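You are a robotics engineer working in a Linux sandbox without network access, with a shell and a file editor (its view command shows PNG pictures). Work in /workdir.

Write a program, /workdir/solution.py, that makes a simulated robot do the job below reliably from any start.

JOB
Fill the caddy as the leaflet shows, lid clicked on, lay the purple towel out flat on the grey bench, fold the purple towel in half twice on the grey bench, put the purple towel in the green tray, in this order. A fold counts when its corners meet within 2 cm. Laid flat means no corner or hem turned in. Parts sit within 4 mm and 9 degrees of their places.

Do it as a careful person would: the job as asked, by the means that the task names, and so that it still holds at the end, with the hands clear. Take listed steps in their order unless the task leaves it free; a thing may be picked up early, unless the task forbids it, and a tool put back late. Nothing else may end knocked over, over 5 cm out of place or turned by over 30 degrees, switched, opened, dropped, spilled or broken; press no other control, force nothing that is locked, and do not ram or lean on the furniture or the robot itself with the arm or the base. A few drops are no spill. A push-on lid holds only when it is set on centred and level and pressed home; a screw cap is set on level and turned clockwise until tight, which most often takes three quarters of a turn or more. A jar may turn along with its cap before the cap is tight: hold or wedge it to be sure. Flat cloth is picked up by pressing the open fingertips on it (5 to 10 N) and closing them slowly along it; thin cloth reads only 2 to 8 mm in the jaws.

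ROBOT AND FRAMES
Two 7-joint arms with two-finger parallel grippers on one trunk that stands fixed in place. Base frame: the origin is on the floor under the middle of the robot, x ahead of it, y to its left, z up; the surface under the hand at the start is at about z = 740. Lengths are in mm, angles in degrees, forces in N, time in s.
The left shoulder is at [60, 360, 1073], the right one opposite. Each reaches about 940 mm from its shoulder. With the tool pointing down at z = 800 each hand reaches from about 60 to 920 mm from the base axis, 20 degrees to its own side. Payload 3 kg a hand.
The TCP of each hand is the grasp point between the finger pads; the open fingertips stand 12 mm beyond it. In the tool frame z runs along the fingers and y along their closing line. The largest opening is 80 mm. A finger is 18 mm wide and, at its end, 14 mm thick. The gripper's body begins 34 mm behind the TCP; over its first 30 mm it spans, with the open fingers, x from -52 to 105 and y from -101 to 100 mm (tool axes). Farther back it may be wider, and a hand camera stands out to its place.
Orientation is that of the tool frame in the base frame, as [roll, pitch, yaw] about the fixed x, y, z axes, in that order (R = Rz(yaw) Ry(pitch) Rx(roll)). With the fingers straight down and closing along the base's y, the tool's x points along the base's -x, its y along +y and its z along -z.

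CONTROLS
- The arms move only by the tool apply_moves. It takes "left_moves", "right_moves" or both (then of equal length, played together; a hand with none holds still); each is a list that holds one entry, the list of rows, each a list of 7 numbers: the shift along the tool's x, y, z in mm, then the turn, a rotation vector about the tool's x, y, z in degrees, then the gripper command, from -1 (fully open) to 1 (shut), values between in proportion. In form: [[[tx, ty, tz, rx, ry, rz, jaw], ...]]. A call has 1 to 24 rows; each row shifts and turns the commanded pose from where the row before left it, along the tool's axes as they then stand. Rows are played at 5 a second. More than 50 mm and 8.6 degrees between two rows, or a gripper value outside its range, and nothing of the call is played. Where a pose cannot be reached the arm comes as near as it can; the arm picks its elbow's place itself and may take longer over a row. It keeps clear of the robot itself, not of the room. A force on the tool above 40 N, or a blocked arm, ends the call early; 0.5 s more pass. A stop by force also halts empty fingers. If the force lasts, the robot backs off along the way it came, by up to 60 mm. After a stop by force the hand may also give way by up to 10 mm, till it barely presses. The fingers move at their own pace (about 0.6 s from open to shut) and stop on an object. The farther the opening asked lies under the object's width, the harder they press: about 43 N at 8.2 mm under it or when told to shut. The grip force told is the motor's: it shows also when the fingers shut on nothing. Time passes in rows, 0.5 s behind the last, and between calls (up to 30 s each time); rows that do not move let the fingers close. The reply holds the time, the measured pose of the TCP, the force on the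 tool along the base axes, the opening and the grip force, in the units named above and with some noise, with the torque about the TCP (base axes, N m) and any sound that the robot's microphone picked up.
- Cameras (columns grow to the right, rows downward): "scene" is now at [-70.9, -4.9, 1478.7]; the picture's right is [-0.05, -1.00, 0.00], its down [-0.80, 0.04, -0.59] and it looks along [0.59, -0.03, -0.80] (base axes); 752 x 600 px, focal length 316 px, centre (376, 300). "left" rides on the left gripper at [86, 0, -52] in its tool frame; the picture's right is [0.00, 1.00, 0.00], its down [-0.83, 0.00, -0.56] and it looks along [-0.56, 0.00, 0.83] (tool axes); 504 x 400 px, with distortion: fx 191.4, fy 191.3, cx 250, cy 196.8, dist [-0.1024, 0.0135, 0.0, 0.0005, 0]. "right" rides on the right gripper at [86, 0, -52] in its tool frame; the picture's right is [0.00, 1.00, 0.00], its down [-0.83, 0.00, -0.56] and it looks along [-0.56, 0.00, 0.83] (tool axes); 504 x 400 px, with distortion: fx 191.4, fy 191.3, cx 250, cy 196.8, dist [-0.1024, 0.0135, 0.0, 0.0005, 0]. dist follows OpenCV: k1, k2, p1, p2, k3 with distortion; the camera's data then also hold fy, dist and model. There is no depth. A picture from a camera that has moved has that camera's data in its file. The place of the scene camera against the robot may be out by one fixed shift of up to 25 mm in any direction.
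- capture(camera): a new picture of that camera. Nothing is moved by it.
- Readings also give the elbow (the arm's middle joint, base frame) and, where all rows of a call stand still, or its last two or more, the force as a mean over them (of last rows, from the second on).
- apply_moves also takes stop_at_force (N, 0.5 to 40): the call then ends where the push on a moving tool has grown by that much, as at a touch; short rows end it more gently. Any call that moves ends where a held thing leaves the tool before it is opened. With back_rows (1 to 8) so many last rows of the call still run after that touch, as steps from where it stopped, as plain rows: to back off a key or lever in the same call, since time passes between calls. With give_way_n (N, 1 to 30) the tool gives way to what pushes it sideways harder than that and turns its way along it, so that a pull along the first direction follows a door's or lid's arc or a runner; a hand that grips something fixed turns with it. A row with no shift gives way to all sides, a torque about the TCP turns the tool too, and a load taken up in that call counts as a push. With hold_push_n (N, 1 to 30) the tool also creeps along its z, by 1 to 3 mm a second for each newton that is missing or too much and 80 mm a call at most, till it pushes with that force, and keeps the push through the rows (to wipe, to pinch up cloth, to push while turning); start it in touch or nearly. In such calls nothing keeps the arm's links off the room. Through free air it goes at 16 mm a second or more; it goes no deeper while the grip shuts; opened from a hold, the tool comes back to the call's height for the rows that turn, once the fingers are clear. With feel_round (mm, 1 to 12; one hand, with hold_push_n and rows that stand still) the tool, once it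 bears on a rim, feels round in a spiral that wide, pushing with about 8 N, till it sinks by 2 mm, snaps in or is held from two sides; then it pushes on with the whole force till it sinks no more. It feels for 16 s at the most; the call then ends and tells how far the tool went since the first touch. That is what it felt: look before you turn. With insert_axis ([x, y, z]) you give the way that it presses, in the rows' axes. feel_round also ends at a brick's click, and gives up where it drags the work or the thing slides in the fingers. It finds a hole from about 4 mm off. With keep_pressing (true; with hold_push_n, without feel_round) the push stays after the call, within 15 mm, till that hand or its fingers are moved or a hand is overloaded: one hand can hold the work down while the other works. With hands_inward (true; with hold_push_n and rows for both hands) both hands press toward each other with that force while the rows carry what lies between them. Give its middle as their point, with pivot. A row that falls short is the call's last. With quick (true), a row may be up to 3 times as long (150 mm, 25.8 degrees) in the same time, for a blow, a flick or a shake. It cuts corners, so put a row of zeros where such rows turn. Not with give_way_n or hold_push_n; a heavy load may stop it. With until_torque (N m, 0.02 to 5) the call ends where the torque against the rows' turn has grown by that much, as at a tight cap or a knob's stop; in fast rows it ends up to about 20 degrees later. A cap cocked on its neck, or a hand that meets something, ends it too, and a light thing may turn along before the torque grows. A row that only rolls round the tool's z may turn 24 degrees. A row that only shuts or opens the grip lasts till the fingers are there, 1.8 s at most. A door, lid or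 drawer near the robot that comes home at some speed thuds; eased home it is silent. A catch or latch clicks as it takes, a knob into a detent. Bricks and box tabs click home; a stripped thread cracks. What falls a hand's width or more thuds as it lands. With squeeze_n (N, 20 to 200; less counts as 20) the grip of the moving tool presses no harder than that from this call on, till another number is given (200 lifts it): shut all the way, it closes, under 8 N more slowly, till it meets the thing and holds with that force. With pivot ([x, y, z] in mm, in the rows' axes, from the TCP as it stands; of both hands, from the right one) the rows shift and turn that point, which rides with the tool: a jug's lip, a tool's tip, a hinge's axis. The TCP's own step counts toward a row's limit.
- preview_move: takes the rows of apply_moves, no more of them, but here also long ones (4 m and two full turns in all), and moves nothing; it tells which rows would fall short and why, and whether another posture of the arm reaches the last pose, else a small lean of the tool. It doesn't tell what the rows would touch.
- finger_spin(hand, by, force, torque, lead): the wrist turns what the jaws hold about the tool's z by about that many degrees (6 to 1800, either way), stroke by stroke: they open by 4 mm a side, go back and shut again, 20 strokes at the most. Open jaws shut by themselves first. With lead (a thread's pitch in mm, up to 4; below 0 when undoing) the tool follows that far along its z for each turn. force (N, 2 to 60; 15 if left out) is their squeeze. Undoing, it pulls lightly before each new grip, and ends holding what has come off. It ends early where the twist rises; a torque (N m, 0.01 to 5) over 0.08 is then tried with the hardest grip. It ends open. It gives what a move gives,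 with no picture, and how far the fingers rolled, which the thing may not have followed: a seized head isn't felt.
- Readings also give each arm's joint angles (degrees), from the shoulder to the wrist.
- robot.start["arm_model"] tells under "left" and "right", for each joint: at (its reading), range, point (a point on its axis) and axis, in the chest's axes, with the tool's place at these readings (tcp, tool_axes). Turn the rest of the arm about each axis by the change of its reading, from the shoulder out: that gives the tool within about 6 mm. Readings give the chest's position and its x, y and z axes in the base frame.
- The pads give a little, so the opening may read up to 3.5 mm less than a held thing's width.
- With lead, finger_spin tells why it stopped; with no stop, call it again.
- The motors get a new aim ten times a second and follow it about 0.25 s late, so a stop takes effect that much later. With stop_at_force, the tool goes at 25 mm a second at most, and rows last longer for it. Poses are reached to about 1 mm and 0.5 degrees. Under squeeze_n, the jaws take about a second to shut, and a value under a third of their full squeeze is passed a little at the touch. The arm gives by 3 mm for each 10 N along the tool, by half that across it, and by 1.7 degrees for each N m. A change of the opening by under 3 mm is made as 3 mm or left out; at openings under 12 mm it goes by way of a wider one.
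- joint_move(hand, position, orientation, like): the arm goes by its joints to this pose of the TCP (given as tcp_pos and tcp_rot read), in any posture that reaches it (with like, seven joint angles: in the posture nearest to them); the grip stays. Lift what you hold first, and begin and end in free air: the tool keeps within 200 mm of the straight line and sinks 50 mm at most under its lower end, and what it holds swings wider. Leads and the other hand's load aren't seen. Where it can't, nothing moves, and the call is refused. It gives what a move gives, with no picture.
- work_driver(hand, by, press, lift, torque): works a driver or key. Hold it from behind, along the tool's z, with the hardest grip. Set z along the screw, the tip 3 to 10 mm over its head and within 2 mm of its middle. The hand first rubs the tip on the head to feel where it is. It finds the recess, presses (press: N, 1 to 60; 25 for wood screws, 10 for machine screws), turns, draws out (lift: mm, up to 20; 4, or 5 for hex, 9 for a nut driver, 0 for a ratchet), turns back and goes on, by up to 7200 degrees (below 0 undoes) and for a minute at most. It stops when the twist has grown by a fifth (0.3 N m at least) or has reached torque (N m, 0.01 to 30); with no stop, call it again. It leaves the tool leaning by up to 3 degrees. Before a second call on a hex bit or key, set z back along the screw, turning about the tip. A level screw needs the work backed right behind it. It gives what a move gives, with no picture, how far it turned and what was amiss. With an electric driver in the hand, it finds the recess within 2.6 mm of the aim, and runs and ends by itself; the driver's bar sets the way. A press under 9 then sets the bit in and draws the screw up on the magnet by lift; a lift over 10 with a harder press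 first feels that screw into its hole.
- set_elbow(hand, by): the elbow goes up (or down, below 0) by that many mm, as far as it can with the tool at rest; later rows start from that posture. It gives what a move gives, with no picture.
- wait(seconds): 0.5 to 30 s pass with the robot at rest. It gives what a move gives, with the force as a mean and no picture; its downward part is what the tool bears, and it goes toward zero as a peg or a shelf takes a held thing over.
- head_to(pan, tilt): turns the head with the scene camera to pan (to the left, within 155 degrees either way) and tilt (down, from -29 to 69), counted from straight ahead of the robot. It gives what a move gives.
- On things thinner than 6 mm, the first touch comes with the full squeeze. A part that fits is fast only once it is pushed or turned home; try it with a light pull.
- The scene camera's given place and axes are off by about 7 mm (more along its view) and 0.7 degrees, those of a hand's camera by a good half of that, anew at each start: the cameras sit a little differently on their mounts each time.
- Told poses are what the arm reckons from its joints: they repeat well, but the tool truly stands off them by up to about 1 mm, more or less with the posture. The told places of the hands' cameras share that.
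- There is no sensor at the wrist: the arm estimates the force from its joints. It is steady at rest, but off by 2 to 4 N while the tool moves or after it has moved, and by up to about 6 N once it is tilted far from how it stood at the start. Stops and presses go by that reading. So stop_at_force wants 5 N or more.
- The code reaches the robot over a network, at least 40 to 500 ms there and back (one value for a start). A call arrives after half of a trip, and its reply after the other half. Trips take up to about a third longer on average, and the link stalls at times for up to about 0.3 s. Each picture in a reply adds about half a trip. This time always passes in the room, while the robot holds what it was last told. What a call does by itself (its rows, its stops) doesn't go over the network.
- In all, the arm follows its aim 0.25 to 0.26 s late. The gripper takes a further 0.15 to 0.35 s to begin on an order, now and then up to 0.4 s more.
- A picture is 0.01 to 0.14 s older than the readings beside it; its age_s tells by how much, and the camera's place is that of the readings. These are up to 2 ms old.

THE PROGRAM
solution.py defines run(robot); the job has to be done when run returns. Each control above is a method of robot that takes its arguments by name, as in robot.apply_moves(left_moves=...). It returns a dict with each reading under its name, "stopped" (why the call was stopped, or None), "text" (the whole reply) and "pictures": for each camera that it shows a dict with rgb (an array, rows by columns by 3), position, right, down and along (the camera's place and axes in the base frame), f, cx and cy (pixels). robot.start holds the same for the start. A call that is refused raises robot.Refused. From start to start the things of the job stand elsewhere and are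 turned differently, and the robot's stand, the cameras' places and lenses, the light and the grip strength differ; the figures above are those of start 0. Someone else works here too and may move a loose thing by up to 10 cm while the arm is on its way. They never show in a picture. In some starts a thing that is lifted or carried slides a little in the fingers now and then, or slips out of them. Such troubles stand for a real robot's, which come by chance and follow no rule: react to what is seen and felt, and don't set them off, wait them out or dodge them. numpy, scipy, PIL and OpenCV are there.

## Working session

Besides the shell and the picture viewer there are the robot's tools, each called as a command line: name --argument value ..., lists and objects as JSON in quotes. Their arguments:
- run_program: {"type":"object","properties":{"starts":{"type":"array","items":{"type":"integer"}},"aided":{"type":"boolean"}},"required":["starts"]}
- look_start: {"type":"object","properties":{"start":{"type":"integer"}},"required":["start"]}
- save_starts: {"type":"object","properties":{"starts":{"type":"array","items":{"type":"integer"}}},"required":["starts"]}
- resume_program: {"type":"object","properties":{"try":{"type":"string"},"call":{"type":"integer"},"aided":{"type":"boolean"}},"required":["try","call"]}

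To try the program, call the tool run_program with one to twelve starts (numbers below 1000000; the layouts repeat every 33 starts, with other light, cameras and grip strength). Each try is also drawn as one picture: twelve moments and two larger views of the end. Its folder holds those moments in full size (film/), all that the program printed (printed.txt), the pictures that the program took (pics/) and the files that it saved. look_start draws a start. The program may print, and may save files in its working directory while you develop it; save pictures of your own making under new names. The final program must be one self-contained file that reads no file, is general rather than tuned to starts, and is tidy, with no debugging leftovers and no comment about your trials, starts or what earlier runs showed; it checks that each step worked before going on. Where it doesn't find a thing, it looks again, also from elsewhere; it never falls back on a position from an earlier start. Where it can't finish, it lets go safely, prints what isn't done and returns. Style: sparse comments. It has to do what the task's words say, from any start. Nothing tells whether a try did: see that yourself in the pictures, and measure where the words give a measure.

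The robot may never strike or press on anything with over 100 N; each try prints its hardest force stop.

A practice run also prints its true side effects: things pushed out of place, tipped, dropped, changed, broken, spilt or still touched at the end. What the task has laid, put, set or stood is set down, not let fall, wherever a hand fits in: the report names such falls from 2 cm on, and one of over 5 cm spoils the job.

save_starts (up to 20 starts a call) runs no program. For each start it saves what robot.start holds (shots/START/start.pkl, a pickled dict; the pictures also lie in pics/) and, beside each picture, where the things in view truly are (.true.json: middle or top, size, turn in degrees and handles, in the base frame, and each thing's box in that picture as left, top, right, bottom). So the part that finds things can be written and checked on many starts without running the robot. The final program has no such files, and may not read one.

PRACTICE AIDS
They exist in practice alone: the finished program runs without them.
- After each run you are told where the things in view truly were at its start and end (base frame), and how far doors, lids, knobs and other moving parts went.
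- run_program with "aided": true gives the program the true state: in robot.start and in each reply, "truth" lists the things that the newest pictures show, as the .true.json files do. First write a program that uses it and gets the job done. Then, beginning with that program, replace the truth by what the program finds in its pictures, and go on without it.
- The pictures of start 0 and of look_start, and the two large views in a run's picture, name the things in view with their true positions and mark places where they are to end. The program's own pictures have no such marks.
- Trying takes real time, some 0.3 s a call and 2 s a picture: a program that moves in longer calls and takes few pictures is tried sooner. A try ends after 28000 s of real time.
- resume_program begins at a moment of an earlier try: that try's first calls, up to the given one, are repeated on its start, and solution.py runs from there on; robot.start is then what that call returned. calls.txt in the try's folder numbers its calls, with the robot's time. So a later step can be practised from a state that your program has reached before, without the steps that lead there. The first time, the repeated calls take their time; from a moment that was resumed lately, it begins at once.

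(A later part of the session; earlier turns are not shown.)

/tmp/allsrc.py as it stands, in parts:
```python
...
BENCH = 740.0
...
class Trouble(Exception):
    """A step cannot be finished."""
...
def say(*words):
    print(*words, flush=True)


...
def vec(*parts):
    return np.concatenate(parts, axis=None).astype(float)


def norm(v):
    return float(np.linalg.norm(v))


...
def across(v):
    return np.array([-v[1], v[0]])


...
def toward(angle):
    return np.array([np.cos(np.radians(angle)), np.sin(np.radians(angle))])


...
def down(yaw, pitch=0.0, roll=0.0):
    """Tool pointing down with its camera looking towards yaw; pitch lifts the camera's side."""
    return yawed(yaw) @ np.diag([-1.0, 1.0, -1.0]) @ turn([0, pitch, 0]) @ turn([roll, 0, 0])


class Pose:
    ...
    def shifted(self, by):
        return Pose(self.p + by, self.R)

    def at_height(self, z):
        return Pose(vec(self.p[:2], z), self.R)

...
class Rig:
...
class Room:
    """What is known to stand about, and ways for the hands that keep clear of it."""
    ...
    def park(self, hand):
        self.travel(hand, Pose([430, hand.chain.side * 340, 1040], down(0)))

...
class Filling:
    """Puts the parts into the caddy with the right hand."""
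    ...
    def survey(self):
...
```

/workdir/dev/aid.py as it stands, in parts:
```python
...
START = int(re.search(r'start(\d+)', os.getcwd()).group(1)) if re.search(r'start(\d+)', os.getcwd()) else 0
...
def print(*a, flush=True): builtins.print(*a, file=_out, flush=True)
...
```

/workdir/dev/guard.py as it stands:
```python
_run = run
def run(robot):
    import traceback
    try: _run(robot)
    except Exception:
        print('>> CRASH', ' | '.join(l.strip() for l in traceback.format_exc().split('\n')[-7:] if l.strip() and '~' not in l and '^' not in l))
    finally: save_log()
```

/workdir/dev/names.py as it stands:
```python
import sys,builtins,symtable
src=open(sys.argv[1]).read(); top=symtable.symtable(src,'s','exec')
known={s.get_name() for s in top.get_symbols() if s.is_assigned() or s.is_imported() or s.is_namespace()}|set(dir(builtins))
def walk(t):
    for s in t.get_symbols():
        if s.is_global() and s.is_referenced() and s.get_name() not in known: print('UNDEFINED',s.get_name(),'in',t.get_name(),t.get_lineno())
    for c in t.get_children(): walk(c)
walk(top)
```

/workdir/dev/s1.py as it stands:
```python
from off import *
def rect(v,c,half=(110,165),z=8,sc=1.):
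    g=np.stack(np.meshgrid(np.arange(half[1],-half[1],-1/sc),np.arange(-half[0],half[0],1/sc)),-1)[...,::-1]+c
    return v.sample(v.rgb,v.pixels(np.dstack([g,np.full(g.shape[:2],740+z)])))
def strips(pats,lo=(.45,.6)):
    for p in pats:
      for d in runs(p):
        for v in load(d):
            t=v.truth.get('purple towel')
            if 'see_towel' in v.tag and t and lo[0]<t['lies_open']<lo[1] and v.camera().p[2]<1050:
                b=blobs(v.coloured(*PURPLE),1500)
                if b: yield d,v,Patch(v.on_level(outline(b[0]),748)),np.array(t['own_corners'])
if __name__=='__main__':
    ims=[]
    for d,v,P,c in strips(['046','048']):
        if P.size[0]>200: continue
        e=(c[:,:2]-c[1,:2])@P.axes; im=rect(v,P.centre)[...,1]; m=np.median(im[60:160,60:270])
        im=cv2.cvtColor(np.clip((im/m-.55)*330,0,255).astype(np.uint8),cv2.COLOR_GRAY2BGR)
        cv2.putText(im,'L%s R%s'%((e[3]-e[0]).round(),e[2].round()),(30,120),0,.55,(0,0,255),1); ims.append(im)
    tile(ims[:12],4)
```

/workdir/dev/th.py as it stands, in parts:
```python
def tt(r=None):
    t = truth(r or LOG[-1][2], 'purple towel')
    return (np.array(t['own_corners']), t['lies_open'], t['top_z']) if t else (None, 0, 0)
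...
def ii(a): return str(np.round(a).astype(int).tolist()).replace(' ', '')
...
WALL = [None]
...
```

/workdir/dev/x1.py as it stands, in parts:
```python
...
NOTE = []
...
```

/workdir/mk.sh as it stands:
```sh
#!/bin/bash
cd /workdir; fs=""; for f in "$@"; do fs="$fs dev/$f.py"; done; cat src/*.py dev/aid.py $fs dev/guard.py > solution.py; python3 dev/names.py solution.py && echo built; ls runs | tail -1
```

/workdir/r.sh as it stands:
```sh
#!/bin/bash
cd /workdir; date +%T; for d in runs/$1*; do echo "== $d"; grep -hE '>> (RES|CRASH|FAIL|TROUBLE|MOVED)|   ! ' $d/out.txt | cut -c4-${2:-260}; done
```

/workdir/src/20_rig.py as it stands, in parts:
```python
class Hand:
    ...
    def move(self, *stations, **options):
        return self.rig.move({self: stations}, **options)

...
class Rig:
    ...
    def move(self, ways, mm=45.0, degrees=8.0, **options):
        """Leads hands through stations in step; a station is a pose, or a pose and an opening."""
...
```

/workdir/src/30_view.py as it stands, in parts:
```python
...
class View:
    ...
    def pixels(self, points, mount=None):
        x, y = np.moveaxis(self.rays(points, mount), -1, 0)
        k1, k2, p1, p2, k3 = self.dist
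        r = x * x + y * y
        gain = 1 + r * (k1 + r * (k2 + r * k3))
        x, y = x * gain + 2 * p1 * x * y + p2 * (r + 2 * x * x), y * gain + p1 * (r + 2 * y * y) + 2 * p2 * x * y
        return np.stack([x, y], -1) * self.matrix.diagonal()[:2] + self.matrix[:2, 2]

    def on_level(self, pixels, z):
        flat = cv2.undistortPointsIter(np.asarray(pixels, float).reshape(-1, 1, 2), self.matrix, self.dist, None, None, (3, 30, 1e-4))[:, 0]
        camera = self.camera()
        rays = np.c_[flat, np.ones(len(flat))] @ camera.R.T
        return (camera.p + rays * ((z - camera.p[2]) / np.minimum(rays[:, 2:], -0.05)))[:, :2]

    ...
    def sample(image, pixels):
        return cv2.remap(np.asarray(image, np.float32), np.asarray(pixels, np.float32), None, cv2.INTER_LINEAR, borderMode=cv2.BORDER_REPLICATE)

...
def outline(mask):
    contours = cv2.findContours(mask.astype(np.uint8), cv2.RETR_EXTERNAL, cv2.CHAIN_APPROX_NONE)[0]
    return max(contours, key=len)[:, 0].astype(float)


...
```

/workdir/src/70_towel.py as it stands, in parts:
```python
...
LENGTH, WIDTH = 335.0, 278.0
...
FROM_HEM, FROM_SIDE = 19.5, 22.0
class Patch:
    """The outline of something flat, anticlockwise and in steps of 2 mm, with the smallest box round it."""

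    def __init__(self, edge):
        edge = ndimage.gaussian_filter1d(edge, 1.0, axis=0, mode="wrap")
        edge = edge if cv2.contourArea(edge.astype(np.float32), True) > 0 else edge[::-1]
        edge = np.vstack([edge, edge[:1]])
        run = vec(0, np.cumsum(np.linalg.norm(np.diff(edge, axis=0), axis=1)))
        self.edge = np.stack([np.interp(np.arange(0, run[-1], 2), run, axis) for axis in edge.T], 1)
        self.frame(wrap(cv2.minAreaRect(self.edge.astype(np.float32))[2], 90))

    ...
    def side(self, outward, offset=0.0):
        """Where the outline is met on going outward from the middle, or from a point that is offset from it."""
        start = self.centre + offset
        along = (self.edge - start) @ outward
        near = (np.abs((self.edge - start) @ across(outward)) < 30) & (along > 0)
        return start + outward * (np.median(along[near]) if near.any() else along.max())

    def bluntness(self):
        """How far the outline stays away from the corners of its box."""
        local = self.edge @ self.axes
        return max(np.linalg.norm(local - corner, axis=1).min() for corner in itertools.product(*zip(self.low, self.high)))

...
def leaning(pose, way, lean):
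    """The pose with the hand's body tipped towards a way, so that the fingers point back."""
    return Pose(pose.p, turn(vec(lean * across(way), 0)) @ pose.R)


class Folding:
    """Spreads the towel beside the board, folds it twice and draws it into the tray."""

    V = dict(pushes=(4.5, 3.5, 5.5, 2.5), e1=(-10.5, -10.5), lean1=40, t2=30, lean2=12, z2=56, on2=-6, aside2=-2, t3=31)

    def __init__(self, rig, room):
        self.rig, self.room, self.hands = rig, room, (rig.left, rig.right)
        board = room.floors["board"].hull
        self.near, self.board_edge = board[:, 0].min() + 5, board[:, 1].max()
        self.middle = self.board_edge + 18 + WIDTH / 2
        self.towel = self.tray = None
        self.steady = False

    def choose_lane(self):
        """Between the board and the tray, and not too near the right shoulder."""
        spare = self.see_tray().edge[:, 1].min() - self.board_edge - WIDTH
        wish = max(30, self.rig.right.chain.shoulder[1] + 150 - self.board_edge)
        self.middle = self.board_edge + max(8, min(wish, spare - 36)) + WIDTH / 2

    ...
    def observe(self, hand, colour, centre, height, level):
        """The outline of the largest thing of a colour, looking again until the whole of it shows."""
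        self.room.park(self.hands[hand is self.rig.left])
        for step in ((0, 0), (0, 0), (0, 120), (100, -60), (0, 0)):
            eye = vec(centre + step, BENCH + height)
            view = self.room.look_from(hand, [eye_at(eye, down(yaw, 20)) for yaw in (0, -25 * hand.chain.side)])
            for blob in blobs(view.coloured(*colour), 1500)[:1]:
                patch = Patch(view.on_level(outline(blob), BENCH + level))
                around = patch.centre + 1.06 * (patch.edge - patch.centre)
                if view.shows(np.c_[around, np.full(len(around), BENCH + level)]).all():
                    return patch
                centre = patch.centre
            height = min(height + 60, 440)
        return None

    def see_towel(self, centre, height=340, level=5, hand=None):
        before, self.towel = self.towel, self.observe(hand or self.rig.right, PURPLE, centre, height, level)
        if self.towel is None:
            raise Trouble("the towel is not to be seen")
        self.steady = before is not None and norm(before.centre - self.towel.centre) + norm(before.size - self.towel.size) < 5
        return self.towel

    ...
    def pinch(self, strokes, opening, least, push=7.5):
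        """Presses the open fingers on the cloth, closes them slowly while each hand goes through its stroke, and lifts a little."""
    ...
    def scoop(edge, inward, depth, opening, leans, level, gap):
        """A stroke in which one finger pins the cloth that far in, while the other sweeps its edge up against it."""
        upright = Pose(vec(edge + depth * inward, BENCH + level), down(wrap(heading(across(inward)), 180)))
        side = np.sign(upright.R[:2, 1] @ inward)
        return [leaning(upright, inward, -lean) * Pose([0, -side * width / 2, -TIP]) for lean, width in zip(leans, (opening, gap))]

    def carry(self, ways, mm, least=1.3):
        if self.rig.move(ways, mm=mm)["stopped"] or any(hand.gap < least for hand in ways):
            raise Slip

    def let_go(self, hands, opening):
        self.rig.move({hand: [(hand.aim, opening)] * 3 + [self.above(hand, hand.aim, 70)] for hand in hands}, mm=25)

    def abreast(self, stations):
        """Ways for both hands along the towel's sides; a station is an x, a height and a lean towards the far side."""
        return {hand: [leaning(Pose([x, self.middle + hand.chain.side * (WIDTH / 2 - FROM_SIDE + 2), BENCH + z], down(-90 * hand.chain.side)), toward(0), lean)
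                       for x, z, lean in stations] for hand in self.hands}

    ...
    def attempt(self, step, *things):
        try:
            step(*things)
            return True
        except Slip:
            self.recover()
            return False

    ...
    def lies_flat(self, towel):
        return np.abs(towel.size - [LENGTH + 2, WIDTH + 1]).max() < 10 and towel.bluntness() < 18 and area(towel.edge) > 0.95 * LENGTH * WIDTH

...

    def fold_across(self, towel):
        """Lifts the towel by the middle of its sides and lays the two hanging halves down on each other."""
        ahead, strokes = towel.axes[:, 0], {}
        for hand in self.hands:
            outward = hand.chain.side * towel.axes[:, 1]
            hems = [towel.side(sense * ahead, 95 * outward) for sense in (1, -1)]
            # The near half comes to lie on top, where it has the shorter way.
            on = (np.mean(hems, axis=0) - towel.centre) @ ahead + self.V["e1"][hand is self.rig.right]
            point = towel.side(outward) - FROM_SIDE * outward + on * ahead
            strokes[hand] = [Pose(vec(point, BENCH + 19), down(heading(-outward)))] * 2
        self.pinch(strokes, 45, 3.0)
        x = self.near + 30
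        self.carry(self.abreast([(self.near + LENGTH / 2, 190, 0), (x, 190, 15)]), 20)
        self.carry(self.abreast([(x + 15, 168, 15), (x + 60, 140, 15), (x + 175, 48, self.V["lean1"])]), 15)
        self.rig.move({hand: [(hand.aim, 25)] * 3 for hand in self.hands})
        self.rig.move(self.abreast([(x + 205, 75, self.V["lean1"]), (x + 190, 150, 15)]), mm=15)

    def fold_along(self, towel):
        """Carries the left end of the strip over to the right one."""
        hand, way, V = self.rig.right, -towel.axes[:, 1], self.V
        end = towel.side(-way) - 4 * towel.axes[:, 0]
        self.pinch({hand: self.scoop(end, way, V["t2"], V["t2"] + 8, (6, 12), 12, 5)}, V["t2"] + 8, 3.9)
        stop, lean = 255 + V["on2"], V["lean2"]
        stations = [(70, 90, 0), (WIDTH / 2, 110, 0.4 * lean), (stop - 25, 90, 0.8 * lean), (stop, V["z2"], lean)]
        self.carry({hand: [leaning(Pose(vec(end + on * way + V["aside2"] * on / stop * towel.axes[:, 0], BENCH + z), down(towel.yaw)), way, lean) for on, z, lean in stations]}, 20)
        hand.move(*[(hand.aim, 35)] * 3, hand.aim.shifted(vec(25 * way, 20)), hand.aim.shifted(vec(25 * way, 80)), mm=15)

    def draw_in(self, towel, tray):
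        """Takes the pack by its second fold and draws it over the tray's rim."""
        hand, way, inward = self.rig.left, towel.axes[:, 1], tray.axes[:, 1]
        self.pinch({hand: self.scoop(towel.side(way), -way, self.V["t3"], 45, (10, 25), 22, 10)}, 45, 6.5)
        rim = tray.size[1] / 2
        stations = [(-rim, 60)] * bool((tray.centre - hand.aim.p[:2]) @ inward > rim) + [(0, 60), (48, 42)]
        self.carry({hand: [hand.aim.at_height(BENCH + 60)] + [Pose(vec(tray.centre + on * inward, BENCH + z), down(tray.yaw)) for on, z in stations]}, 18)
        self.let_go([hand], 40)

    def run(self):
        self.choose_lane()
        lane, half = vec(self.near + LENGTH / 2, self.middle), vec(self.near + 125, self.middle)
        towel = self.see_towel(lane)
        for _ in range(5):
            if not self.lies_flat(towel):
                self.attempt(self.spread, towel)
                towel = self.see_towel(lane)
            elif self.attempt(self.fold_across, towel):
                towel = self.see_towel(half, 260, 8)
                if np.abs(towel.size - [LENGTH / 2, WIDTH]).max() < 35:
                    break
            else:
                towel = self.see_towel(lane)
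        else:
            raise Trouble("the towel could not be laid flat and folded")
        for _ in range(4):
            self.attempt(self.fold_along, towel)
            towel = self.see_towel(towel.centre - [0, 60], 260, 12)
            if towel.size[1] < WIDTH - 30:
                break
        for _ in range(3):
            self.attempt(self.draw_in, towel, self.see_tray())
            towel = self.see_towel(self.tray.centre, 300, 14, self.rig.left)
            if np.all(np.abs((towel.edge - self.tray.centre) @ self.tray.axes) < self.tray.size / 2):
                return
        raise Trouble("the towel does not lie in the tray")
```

View /workdir/pics/a.png

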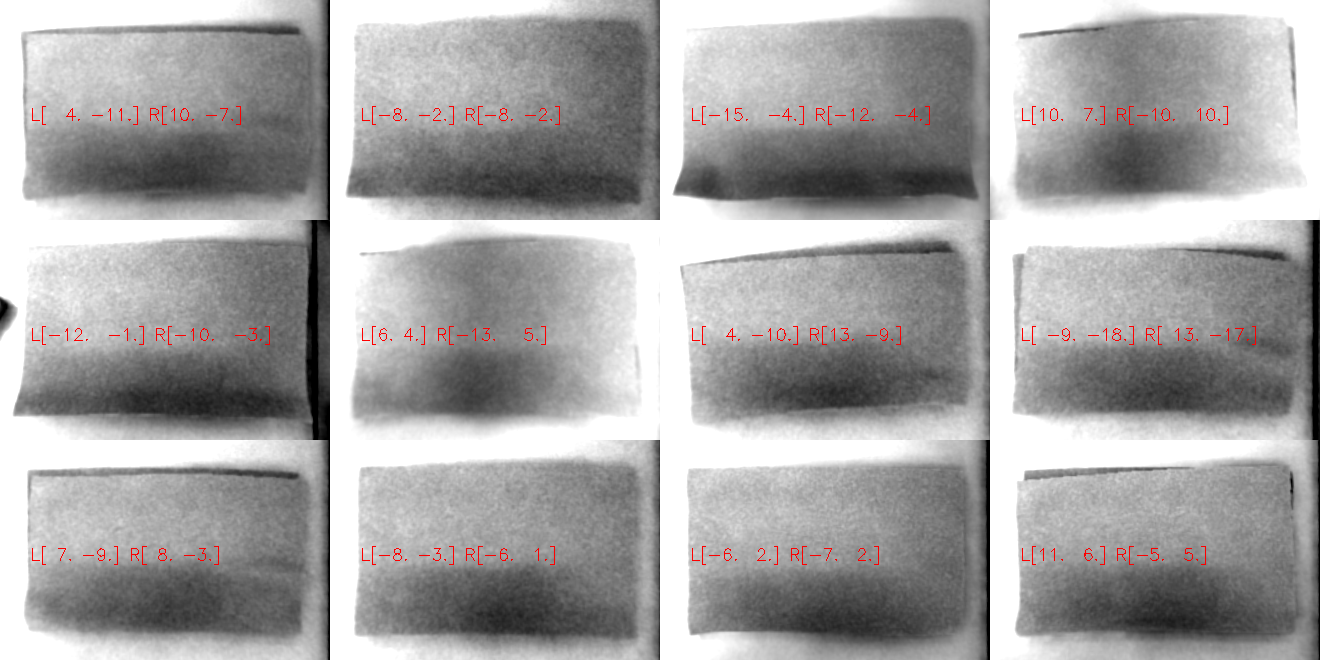

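```bash
cd /workdir && python3 - <<'E'
s=open('src/70_towel.py').read()
s=s.replace('''    def __init__(self, edge):
        edge = ndimage''','''    def __init__(self, view, blob, z):
        self.view, self.z = view, z
        edge = view.on_level(outline(blob), z)
        edge = ndimage''')
s=s.replace("patch = Patch(view.on_level(outline(blob), BENCH + level))","patch = Patch(view, blob, BENCH + level)")
s=s.replace('''    def bluntness(self):''','''    def ledge(self, outward, offset):
        """How wide a band of a lower layer shows along this side; it lies in the upper one's shade."""
        start = self.centre + offset
        near = (np.abs((self.edge - start) @ across(outward)) < 25) & ((self.edge - start) @ outward > 0)
        if not near.any():
            return 0.0
        insets = np.arange(1, 36, 0.5)
        points = ndimage.uniform_filter1d(self.edge, 15, axis=0, mode="wrap")[near, None] - insets[:, None] * outward
        light = np.log(self.view.sample(self.view.rgb, self.view.pixels(np.dstack([points, np.full(points.shape[:2], self.z)]))).mean((0, 2)))
        rise = light[8:] - light[:-8]
        return float(insets[rise.argmax() + 4]) if rise.max() > 0.06 else 0.0

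    def bluntness(self):''')
a=s.index('    def fold_across('); b=s.index('    def fold_along(')
s=s[:a]+'''    def fold_across(self, towel, shifts):
        """Lifts the towel by the middle of its sides, lays the two hanging halves down on each other and smooths the fold."""
        ahead, strokes = towel.axes[:, 0], {}
        for hand, shift in zip(self.hands, shifts):
            outward = hand.chain.side * towel.axes[:, 1]
            hems = [towel.side(sense * ahead, 95 * outward) for sense in (1, -1)]
            point = towel.side(outward) - FROM_SIDE * outward + ((np.mean(hems, axis=0) - towel.centre) @ ahead + shift) * ahead
            strokes[hand] = [Pose(vec(point, BENCH + 19), down(towel.yaw - 90))] * 2
        self.pinch(strokes, 45, 3.0)
        x = self.near + 25
        self.carry(self.abreast([(self.near + LENGTH / 2, 190, 0), (x, 190, 15)], False), 20)
        self.carry(self.abreast([(x + 15, 168, 15), (x + 60, 140, 15), (x + 160, 62, 22), (x + 180, 26, 22)], False), 15)
        self.rig.move({hand: [(hand.aim, opening) for opening in (13, 21, 30, 30, 30)] for hand in self.hands})
        self.rig.move(self.abreast([(x + 215, 28, 22), (x + 220, 75, 22), (x + 205, 150, 10)], False), mm=12)

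    def lay_and_fold(self):
        """Spreads the towel until it lies flat and folds it, and does both again while the hems do not meet well."""
        lane, half = vec(self.near + LENGTH / 2, self.middle), vec(self.near + 120, self.middle)
        # The near half comes to lie on top, where it has the shorter way.
        towel, shifts, folds = self.see_towel(lane), np.full(2, self.V["e1"]), 0
        for _ in range(16):
            if not self.lies_flat(towel):
                self.attempt(self.spread, towel)
            elif self.attempt(self.fold_across, towel, shifts):
                towel, folds = self.see_towel(half, 260, 8), folds + 1
                ledges = np.array([towel.ledge(-towel.axes[:, 0], 100 * hand.chain.side * towel.axes[:, 1]) for hand in self.hands])
                meets = np.all(np.abs(towel.size - [LENGTH / 2 + 2, WIDTH + 3]) < [10, 9]) and ledges.max() < 16 and towel.bluntness() < 20
                say("   ledges", ledges, meets)
                if meets and (ledges.min() > 0 or folds >= 3):
                    return towel
                shifts += 1.5 * (ledges >= 16) - 1.5 * (ledges == 0)
                continue
            towel = self.see_towel(lane)
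        raise Trouble("the towel could not be laid flat and folded")

'''+s[b:]
s=s.replace('''    def abreast(self, stations):
        """Ways for both hands along the towel's sides; a station is an x, a height and a lean towards the far side."""
        return {hand: [leaning(Pose([x, self.middle + hand.chain.side * (WIDTH / 2 - FROM_SIDE + 2), BENCH + z], down(-90 * hand.chain.side)), toward(0), lean)
                       for x, z, lean in stations] for hand in self.hands}''','''    def abreast(self, stations):
        """Ways for both hands along the towel's sides; a station is an x, a height and a lean towards the far side."""
        return {hand: [leaning(Pose([x, self.middle + hand.chain.side * (WIDTH / 2 - FROM_SIDE + 2), BENCH + z], down(np.copysign(90, facing))), toward(0), lean)
                       for x, z, lean in stations] for hand, facing in zip(self.hands, (-1, self.rig.right.yaw))}''')
s=s.replace("], False)","])")
a=s.index('        lane, half = vec(self.near + LENGTH / 2, self.middle), vec(self.near + 125'); b=s.index('        for _ in range(4):\n            self.attempt(self.fold_along')
s=s[:a]+"        towel = self.lay_and_fold()\n"+s[b:]
s=s.replace("e1=(-10.5, -10.5), lean1=40,","e1=-8.3,")
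open('src/70_towel.py','w').write(s)
s=open('dev/s1.py').read().replace("Patch(v.on_level(outline(b[0]),748))","Patch(v,b[0],748)")
s=s[:s.index("if __name__")]+'''if __name__=='__main__':
    for d,v,P,c in strips(['044','045','046','047','048']):
        if P.size[0]>200: continue
        e=(c[:,:2]-c[1,:2])@P.axes
        print(d[-12:],(e[3]-e[0]).round(),e[2].round(),[P.ledge(-P.axes[:,0],100*s*P.axes[:,1]) for s in (1,-1)],[P.ledge(s*P.axes[:,1],-45*P.axes[:,0]) for s in (1,-1)],P.size.round(),round(P.bluntness()))
'''
open('dev/s1.py','w').write(s)
E
cd dev; python3 s1.py
```

```text
s/044_start9 [  1. -13.] [ 13. -15.] [0.0, 8.0] [7.5, 0.0] [163. 279.] 13
/044_start22 [  9. -11.] [ 29. -10.] [10.0, 24.5] [4.0, 0.0] [178. 283.] 13
/044_start24 [ -4. -11.] [10. -7.] [0.0, 9.0] [4.0, 0.0] [167. 279.] 11
/044_start31 [ 1. -5.] [ 4. -6.] [0.0, 3.0] [3.0, 3.0] [169. 285.] 7
/044_start32 [ -1. -12.] [ 12. -10.] [3.0, 9.5] [3.5, 0.0] [167. 279.] 12
s/045_start5 [ 13. -10.] [25. -9.] [15.0, 22.5] [3.5, 0.0] [177. 284.] 14
/045_start13 [23. -2.] [26. -6.] [18.5, 23.5] [0.0, 3.0] [178. 281.] 11
/045_start15 [29. -3.] [28. -1.] [28.5, 29.0] [0.0, 0.0] [192. 296.] 11
/046_start34 [  4. -11.] [10. -7.] [5.5, 7.0] [5.0, 0.0] [172. 288.] 12
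/046_start43 [-8. -2.] [-8. -2.] [0.0, 3.0] [0.0, 3.0] [179. 290.] 8
/046_start50 [-15.  -4.] [-12.  -4.] [0.0, 0.0] [0.0, 0.0] [179. 295.] 11
/046_start52 [10.  7.] [-10.  10.] [3.5, 3.0] [0.0, 4.0] [176. 288.] 11
/046_start53 [-12.  -1.] [-10.  -3.] [0.0, 3.0] [0.0, 3.0] [177. 294.] 12
/046_start55 [6. 4.] [-13.   5.] [3.0, 0.0] [0.0, 3.0] [178. 286.] 13
/047_start67 [-13.  -2.] [-11.  -4.] [0.0, 0.0] [0.0, 0.0] [176. 289.] 8
/047_start76 [-14.  -2.] [-13.  -3.] [0.0, 0.0] [0.0, 0.0] [170. 278.] 8
/047_start76 [-18.  -2.] [-15.  -3.] [0.0, 0.0] [0.0, 0.0] [171. 280.] 9
048_start100 [  4. -10.] [13. -9.] [4.0, 11.0] [0.0, 0.0] [167. 280.] 12
048_start100 [ -9. -18.] [ 13. -17.] [0.0, 7.0] [9.0, 3.0] [170. 287.] 17
048_start100 [ 7. -9.] [ 8. -3.] [8.0, 6.0] [3.0, 0.0] [167. 279.] 10
048_start100 [-8. -3.] [-6.  1.] [0.0, 0.0] [0.0, 0.0] [174. 280.] 7
048_start109 [-6.  2.] [-7.  2.] [0.0, 0.0] [0.0, 0.0] [168. 279.] 9
048_start109 [11.  6.] [-5.  5.] [8.5, 0.0] [0.0, 3.0] [168. 279.] 10
048_start109 [10.  7.] [-10.   9.] [4.5, 0.0] [0.0, 3.0] [170. 280.] 12
048_start109 [-4. -1.] [-6.  1.] [0.0, 0.0] [0.0, 3.0] [174. 279.] 6
```

```bash
cd /workdir && python3 - <<'E'
s=open('src/70_towel.py').read()
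s=s.replace("""        return float(insets[rise.argmax() + 4]) if rise.max() > 0.06 else 0.0""","""        return float(insets[rise.argmax() + 4]) if rise.max() > 0.06 and rise.argmax() > 0 else 0.0""")
a=s.index("                meets = np.all(np.abs(towel.size - [LENGTH / 2 + 2"); b=s.index("                continue\n")
s=s[:a]+'''                miss = np.hypot(ledges.max() + 2.5, towel.ledge(towel.axes[:, 1], -45 * towel.axes[:, 0]) + 5)
                halved = np.all(np.abs(towel.size - [LENGTH / 2 + 3, WIDTH + 6]) < 11) and towel.bluntness() < 20
                say(">> NOTE ledges", ledges, round(miss), halved)
                if halved and (miss < 15.5 and ledges[1] > 0 or miss < 19 and folds >= 3):
                    return towel
                shifts += 1.5 * (ledges > 15) - 1.5 * (ledges == 0)
'''+s[b:]
s=s.replace('''self.scoop(towel.side(way), -way, self.V["t3"], 45, (10, 25), 22, 10)}, 45, 6.5)''','''self.scoop(towel.side(way), -way, *self.V["s3"])}, self.V["s3"][1], 6.5)''').replace("t3=31","s3=(31, 45, (10, 25), 22, 10)")
open('src/70_towel.py','w').write(s)
E
cat > dev/x2.py <<'E'
def pack(T, towel, c=None):
    c = tt()[0] if c is None else c; d = (c[:, :2] - c[1, :2]) @ towel.axes
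    return 'B%s C%s D%s =%.0f' % (ii(d[2]), ii(d[3]), ii(d[0]), max(norm(p - q) for p in d for q in d))
def run(robot):
    rig = Rig(robot); room = Room(rig); F = Filling(rig, room)
    room.park(rig.left); F.survey(); WALL[0] = room
    Folding.V.update(VARS[START][0])
    T = Folding(rig, room); T.choose_lane()
    towel = T.lay_and_fold(); c, lo, top = tt(); d = (c[:, :2] - c[1, :2]) @ towel.axes
    s = 'strip R%s L%s' % (ii(d[2]), ii(d[3] - d[0]))
    T.attempt(T.fold_along, towel); gap = [l for l in open('out.txt') if l.startswith('GAPS')][-1].split('pinch')[-1].strip()
    towel = T.see_towel(towel.centre - [0, 60], 260, 12)
    print('>> RES', VARS[START][0], s, gap, pack(T, towel), 'top %d' % (tt()[2] - 740), ii(towel.size))
    for var in VARS[START][1:]:
        hand, way = rig.left, towel.axes[:, 1]; T.steady = True
        try: T.pinch({hand: T.scoop(towel.side(way), -way, *var[:5])}, var[1], 0, *var[5:])
        except Slip: pass
        g = hand.gap; p = hand.aim
        hand.move(p.at_height(BENCH + 60), p.shifted(vec(15 * way, 0)).at_height(BENCH + 60), p.shifted(vec(15 * way, 0)).at_height(BENCH + 38), mm=15); g2 = hand.gap
        T.let_go([hand], 40)
        towel = T.see_towel(towel.centre, 260, 12)
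        print('>> RES   ', str(var).replace(' ', ''), g, g2, pack(T, towel), 'top %d' % (tt()[2] - 740))
E
cat > dev/vars.py <<'E'
A, B, C, D, E_, F_ = (31, 45, (10, 25), 22, 10), (42, 56, (10, 25), 22, 10), (42, 56, (14, 14), 22, 10), (36, 50, (20, 30), 22, 10), (52, 66, (12, 20), 22, 10), (36, 50, (10, 25), 22, 10, 12)
VARS = {133: [dict(), B, A, C, D, F_, E_], 142: [dict(on2=0), D, C, F_, B, A, E_], 149: [dict(t2=28, on2=-3), C, F_, E_, A, D, B]}
E
./mk.sh vars th x2
```

```text
built
048_start109
```

run_program --starts '[133,142,149]' --aided true

```text
start 133: the program ran to its end; ended at 511 s after 251 calls; force stops 0; side effects: none; picture: runs/049_start133/film.png
truly, at the start (base frame, mm): hand cream jar middle [460.0, -186.0, 765.0], turned -140.0 degrees; nail oil bottle middle [390.0, -272.0, 781.0], turned 7.0 degrees; sanding block middle [296.0, -214.0, 760.0], turned -22.0 degrees; nail file middle [316.0, -275.0, 805.0], turned -90.0 degrees; dotting pen middle [318.0, -352.0, 806.0], turned -90.0 degrees; dusting brush middle [474.0, -287.0, 787.0], turned 163.0 degrees; cream jar lid middle [388.0, -213.0, 754.0], turned -90.0 degrees; purple towel middle [444.0, 48.0, 754.0], its own corners [[460.0, 60.0, 743.0], [557.0, -28.0, 746.0], [390.0, -109.0, 743.0], [325.0, 146.0, 743.0]], 48% lying open; grey bench top [648.0, 52.0, 740.0], turned -90.0 degrees; green tray top [421.0, 373.0, 744.0], turned -103.0 degrees; wooden caddy middle [558.0, -253.0, 762.0], turned -90.0 degrees; caddy work board middle [453.0, -253.0, 755.0], turned -90.0 degrees; caddy leaflet middle [795.0, 15.0, 873.0], turned -105.0 degrees; laundry bin middle [801.0, -373.0, 770.0], turned -70.0 degrees; green tray middle [421.0, 373.0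, 749.0], turned -103.0 degrees
truly, at the end (base frame, mm): hand cream jar middle [460.0, -186.0, 765.0], turned -140.0 degrees; nail oil bottle middle [390.0, -272.0, 781.0], turned 7.0 degrees; sanding block middle [296.0, -214.0, 760.0], turned -22.0 degrees; nail file middle [316.0, -275.0, 805.0], turned -90.0 degrees; dotting pen middle [318.0, -352.0, 806.0], turned -90.0 degrees; dusting brush middle [474.0, -287.0, 787.0], turned 163.0 degrees; cream jar lid middle [388.0, -213.0, 754.0], turned -90.0 degrees; purple towel middle [417.0, 50.0, 752.0], its own corners [[326.0, 18.0, 754.0], [325.0, -6.0, 747.0], [336.0, -15.0, 748.0], [344.0, -19.0, 760.0]], 28% lying open; grey bench top [648.0, 52.0, 740.0], turned -90.0 degrees; green tray top [421.0, 373.0, 744.0], turned -103.0 degrees; green tray middle [421.0, 373.0, 749.0], turned -103.0 degrees; caddy leaflet middle [795.0, 15.0, 873.0], turned -105.0 degrees; wooden caddy middle [558.0, -253.0, 762.0], turned -90.0 degrees; caddy work board middle [453.0, -253.0, 755.0], turned -90.0 degrees; pink t-shirt middle [762.0, 486.0, 775.0], its own corners (two of the hem, then the upper outer ends) [[786.0, 426.0, 741.0], [739.0, 476.0, 741.0], [772.0, 593.0, 741.0], [800.0, 510.0, 741.0]], the middle of its top edge [783.0, 502.0, 817.0], 17% lying open

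start 142: the program ran to its end; ended at 309 s after 145 calls; force stops 0; side effects: none; picture: runs/049_start142/film.png
truly, at the start (base frame, mm): hand cream jar middle [453.0, -173.0, 765.0], turned -90.0 degrees; nail oil bottle middle [477.0, -251.0, 781.0], turned 44.0 degrees; sanding block middle [292.0, -179.0, 760.0], turned 28.0 degrees; nail file middle [316.0, -275.0, 805.0], turned -90.0 degrees; cuticle stick middle [316.0, -312.0, 805.0], turned -90.0 degrees; dotting pen middle [318.0, -352.0, 806.0], turned -90.0 degrees; dusting brush middle [403.0, -303.0, 787.0], turned -35.0 degrees; cream jar lid middle [388.0, -213.0, 754.0], turned -90.0 degrees; purple towel middle [444.0, 48.0, 754.0], its own corners [[460.0, 60.0, 743.0], [557.0, -28.0, 746.0], [390.0, -109.0, 743.0], [326.0, 146.0, 743.0]], 48% lying open; grey bench top [648.0, 52.0, 740.0], turned -90.0 degrees; green tray top [469.0, 380.0, 744.0], turned -99.0 degrees; wooden caddy middle [558.0, -253.0, 762.0], turned -90.0 degrees; caddy work board middle [453.0, -253.0, 755.0], turned -90.0 degrees; green tray middle [469.0, 380.0, 749.0], turned -99.0 degrees; caddy leaflet middle [796.0, -27.0, 873.0], turned -106.0 degrees; pink t-shirt middle [762.0, 485.0, 775.0], its own corners (two of the hem, then the upper outer ends) [[786.0, 425.0, 741.0], [739.0, 476.0, 741.0], [772.0, 593.0, 741.0], [801.0, 510.0, 741.0]], the middle of its top edge [784.0, 501.0, 817.0], 17% lying open
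truly, at the end (base frame, mm): hand cream jar middle [453.0, -173.0, 765.0], turned -90.0 degrees; nail oil bottle middle [477.0, -251.0, 781.0], turned 44.0 degrees; sanding block middle [292.0, -179.0, 760.0], turned 28.0 degrees; nail file middle [316.0, -275.0, 805.0], turned -90.0 degrees; cuticle stick middle [316.0, -312.0, 805.0], turned -90.0 degrees; dotting pen middle [318.0, -352.0, 806.0], turned -90.0 degrees; dusting brush middle [403.0, -303.0, 787.0], turned -35.0 degrees; cream jar lid middle [388.0, -213.0, 754.0], turned -90.0 degrees; purple towel middle [419.0, 50.0, 752.0], its own corners [[335.0, 4.0, 762.0], [336.0, -9.0, 743.0], [344.0, -16.0, 749.0], [342.0, -24.0, 757.0]], 28% lying open; grey bench top [648.0, 52.0, 740.0], turned -90.0 degrees; green tray top [469.0, 380.0, 744.0], turned -99.0 degrees; green tray middle [469.0, 380.0, 749.0], turned -99.0 degrees; caddy leaflet middle [796.0, -27.0, 873.0], turned -106.0 degrees; wooden caddy middle [558.0, -253.0, 762.0], turned -90.0 degrees; caddy work board middle [453.0, -253.0, 755.0], turned -90.0 degrees; pink t-shirt middle [762.0, 485.0, 775.0], its own corners (two of the hem, then the upper outer ends) [[786.0, 425.0, 741.0], [739.0, 476.0, 741.0], [772.0, 593.0, 741.0], [801.0, 510.0, 741.0]], the middle of its top edge [784.0, 501.0, 817.0], 17% lying open

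start 149: the program ran to its end; ended at 283 s after 147 calls; force stops 1, the hardest at 40 N; side effects: none; picture: runs/049_start149/film.png
truly, at the start (base frame, mm): hand cream jar middle [453.0, -173.0, 765.0], turned -90.0 degrees; nail oil bottle middle [353.0, -300.0, 781.0], turned 117.0 degrees; sanding block middle [297.0, -181.0, 760.0], turned 110.0 degrees; nail file middle [316.0, -275.0, 805.0], turned -90.0 degrees; cuticle stick middle [317.0, -312.0, 805.0], turned -90.0 degrees; dotting pen middle [318.0, -352.0, 806.0], turned -90.0 degrees; dusting brush middle [407.0, -291.0, 787.0], turned 65.0 degrees; cream jar lid middle [377.0, -199.0, 754.0], turned 147.0 degrees; purple towel middle [444.0, 48.0, 754.0], its own corners [[460.0, 60.0, 743.0], [557.0, -28.0, 746.0], [390.0, -109.0, 743.0], [325.0, 146.0, 743.0]], 48% lying open; grey bench top [648.0, 52.0, 740.0], turned -90.0 degrees; green tray top [476.0, 382.0, 744.0], turned -108.0 degrees; wooden caddy middle [558.0, -253.0, 762.0], turned -90.0 degrees; green tray middle [476.0, 382.0, 749.0], turned -108.0 degrees; caddy work board middle [453.0, -253.0, 755.0], turned -90.0 degrees; caddy leaflet middle [816.0, -6.0, 873.0], turned -75.0 degrees; pink t-shirt middle [762.0, 486.0, 775.0], its own corners (two of the hem, then the upper outer ends) [[786.0, 426.0, 741.0], [739.0, 476.0, 741.0], [772.0, 593.0, 741.0], [800.0, 510.0, 741.0]], the middle of its top edge [783.0, 502.0, 817.0], 17% lying open
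truly, at the end (base frame, mm): hand cream jar middle [453.0, -173.0, 765.0], turned -90.0 degrees; nail oil bottle middle [353.0, -300.0, 781.0], turned 117.0 degrees; sanding block middle [297.0, -181.0, 760.0], turned 110.0 degrees; nail file middle [316.0, -275.0, 805.0], turned -90.0 degrees; cuticle stick middle [317.0, -312.0, 805.0], turned -90.0 degrees; dotting pen middle [318.0, -352.0, 806.0], turned -90.0 degrees; dusting brush middle [407.0, -291.0, 787.0], turned 65.0 degrees; cream jar lid middle [377.0, -199.0, 754.0], turned 147.0 degrees; purple towel middle [427.0, 49.0, 752.0], its own corners [[338.0, 2.0, 761.0], [344.0, -13.0, 745.0], [353.0, -20.0, 748.0], [351.0, -23.0, 757.0]], 26% lying open; grey bench top [648.0, 52.0, 740.0], turned -90.0 degrees; green tray top [476.0, 382.0, 744.0], turned -108.0 degrees; green tray middle [476.0, 382.0, 749.0], turned -108.0 degrees; wooden caddy middle [558.0, -253.0, 762.0], turned -90.0 degrees; caddy work board middle [453.0, -253.0, 755.0], turned -90.0 degrees; caddy leaflet middle [816.0, -6.0, 873.0], turned -75.0 degrees; pink t-shirt middle [762.0, 486.0, 775.0], its own corners (two of the hem, then the upper outer ends) [[786.0, 426.0, 741.0], [739.0, 476.0, 741.0], [772.0, 593.0, 741.0], [800.0, 510.0, 741.0]], the middle of its top edge [783.0, 502.0, 817.0], 17% lying open
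```

```bash
cd /workdir && sed -i 's/RES|CRASH/RES|NOTE|CRASH/' r.sh && ./r.sh 049
```

```text
04:04:59
== runs/049_start133
NOTE ledges [0. 0.] 10 True
NOTE ledges [8.5 0. ] 12 True
! the left forearm leant on something, up to 5 N
! stopped in row 1 (left hand): the arm was blocked (arm near the other arm)
NOTE ledges [12.5 10. ] 17 True
RES {} strip R[11,-6] L[11,-10] [4.4] B[10,-7] C[18,-11] D[8,4] =21 top 49 [176,151]
RES    (42,56,(10,25),22,10) 8.8 8.8 B[10,-9] C[19,-12] D[7,5] =22 top 45
RES    (31,45,(10,25),22,10) 6.8 6.8 B[11,-7] C[20,-10] D[6,9] =24 top 43
RES    (42,56,(14,14),22,10) 8.4 8.4 B[10,-8] C[19,-12] D[6,10] =25 top 42
RES    (36,50,(20,30),22,10) 7.2 7.2 B[12,-7] C[21,-10] D[0,23] =39 top 42
RES    (36,50,(10,25),22,10,12) 8.4 8.4 B[12,-8] C[21,-10] D[-1,24] =41 top 42
RES    (52,66,(12,20),22,10) 9.2 9.2 B[12,-7] C[21,-10] D[-2,24] =41 top 43
== runs/049_start142
NOTE ledges [5.  4.5] 9 True
RES {'on2': 0} strip R[8,-7] L[7,-8] [4.6] B[7,-7] C[5,-18] D[-1,-5] =19 top 35 [179,154]
RES    (36,50,(20,30),22,10) 9.2 9.2 B[8,-7] C[6,-19] D[-1,-2] =20 top 36
RES    (42,56,(14,14),22,10) 8.5 8.5 B[8,-6] C[7,-19] D[-1,0] =21 top 36
RES    (36,50,(10,25),22,10,12) 9.2 9.2 B[8,-7] C[7,-18] D[-2,2] =22 top 36
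RES    (42,56,(10,25),22,10) 9.0 8.7 B[8,-7] C[7,-18] D[-2,6] =26 top 37
RES    (31,45,(10,25),22,10) 8.1 8.1 B[8,-7] C[6,-15] D[-3,9] =26 top 36
RES    (52,66,(12,20),22,10) 9.0 9.0 B[8,-7] C[7,-15] D[-1,13] =29 top 36
== runs/049_start149
NOTE ledges [7.5 7.5] 11 True
RES {'t2': 28, 'on2': -3} strip R[9,-7] L[10,-6] [4.3] B[10,-7] C[7,-11] D[-4,6] =20 top 39 [176,150]
RES    (42,56,(14,14),22,10) 8.6 8.6 B[9,-7] C[7,-12] D[-5,8] =23 top 38
RES    (36,50,(10,25),22,10,12) 9.1 9.1 B[9,-7] C[7,-11] D[-6,9] =24 top 37
RES    (52,66,(12,20),22,10) 8.8 8.6 B[9,-8] C[7,-12] D[-6,10] =26 top 37
RES    (31,45,(10,25),22,10) 7.4 7.4 B[9,-7] C[7,-10] D[-6,12] =26 top 37
! stopped in row 4 (left hand): the force on the tool passed its limit at 40 N (the readings are from after the stop)
RES    (36,50,(20,30),22,10) 8.5 8.5 B[9,-6] C[8,-10] D[-6,14] =28 top 38
RES    (42,56,(10,25),22,10) 8.6 8.6 B[9,-7] C[7,-10] D[-6,15] =28 top 38
```

```bash
cd /workdir; ls; wc -l src/*.py; cat mk.sh; cat dev/vars.py; ls runs 2>/dev/null | tail -5
```

```text
__pycache__
dev
mk.sh
pics
r.sh
res.sh
runs
shots
solution.py
src
start0
sum.py
tab.py
truth.pkl
  223 src/10_core.py
  104 src/20_rig.py
  202 src/30_view.py
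  180 src/40_room.py
   57 src/45_search.py
   75 src/50_parts.py
  497 src/60_filling.py
  327 src/70_towel.py
   28 src/80_job.py
 1693 total
#!/bin/bash
cd /workdir; fs=""; for f in "$@"; do fs="$fs dev/$f.py"; done; cat src/*.py dev/aid.py $fs dev/guard.py > solution.py; python3 dev/names.py solution.py && echo built; ls runs | tail -1
A, B, C, D, E_, F_ = (31, 45, (10, 25), 22, 10), (42, 56, (10, 25), 22, 10), (42, 56, (14, 14), 22, 10), (36, 50, (20, 30), 22, 10), (52, 66, (12, 20), 22, 10), (36, 50, (10, 25), 22, 10, 12)
VARS = {133: [dict(), B, A, C, D, F_, E_], 142: [dict(on2=0), D, C, F_, B, A, E_], 149: [dict(t2=28, on2=-3), C, F_, E_, A, D, B]}
048_start100
048_start109
049_start133
049_start142
049_start149
```

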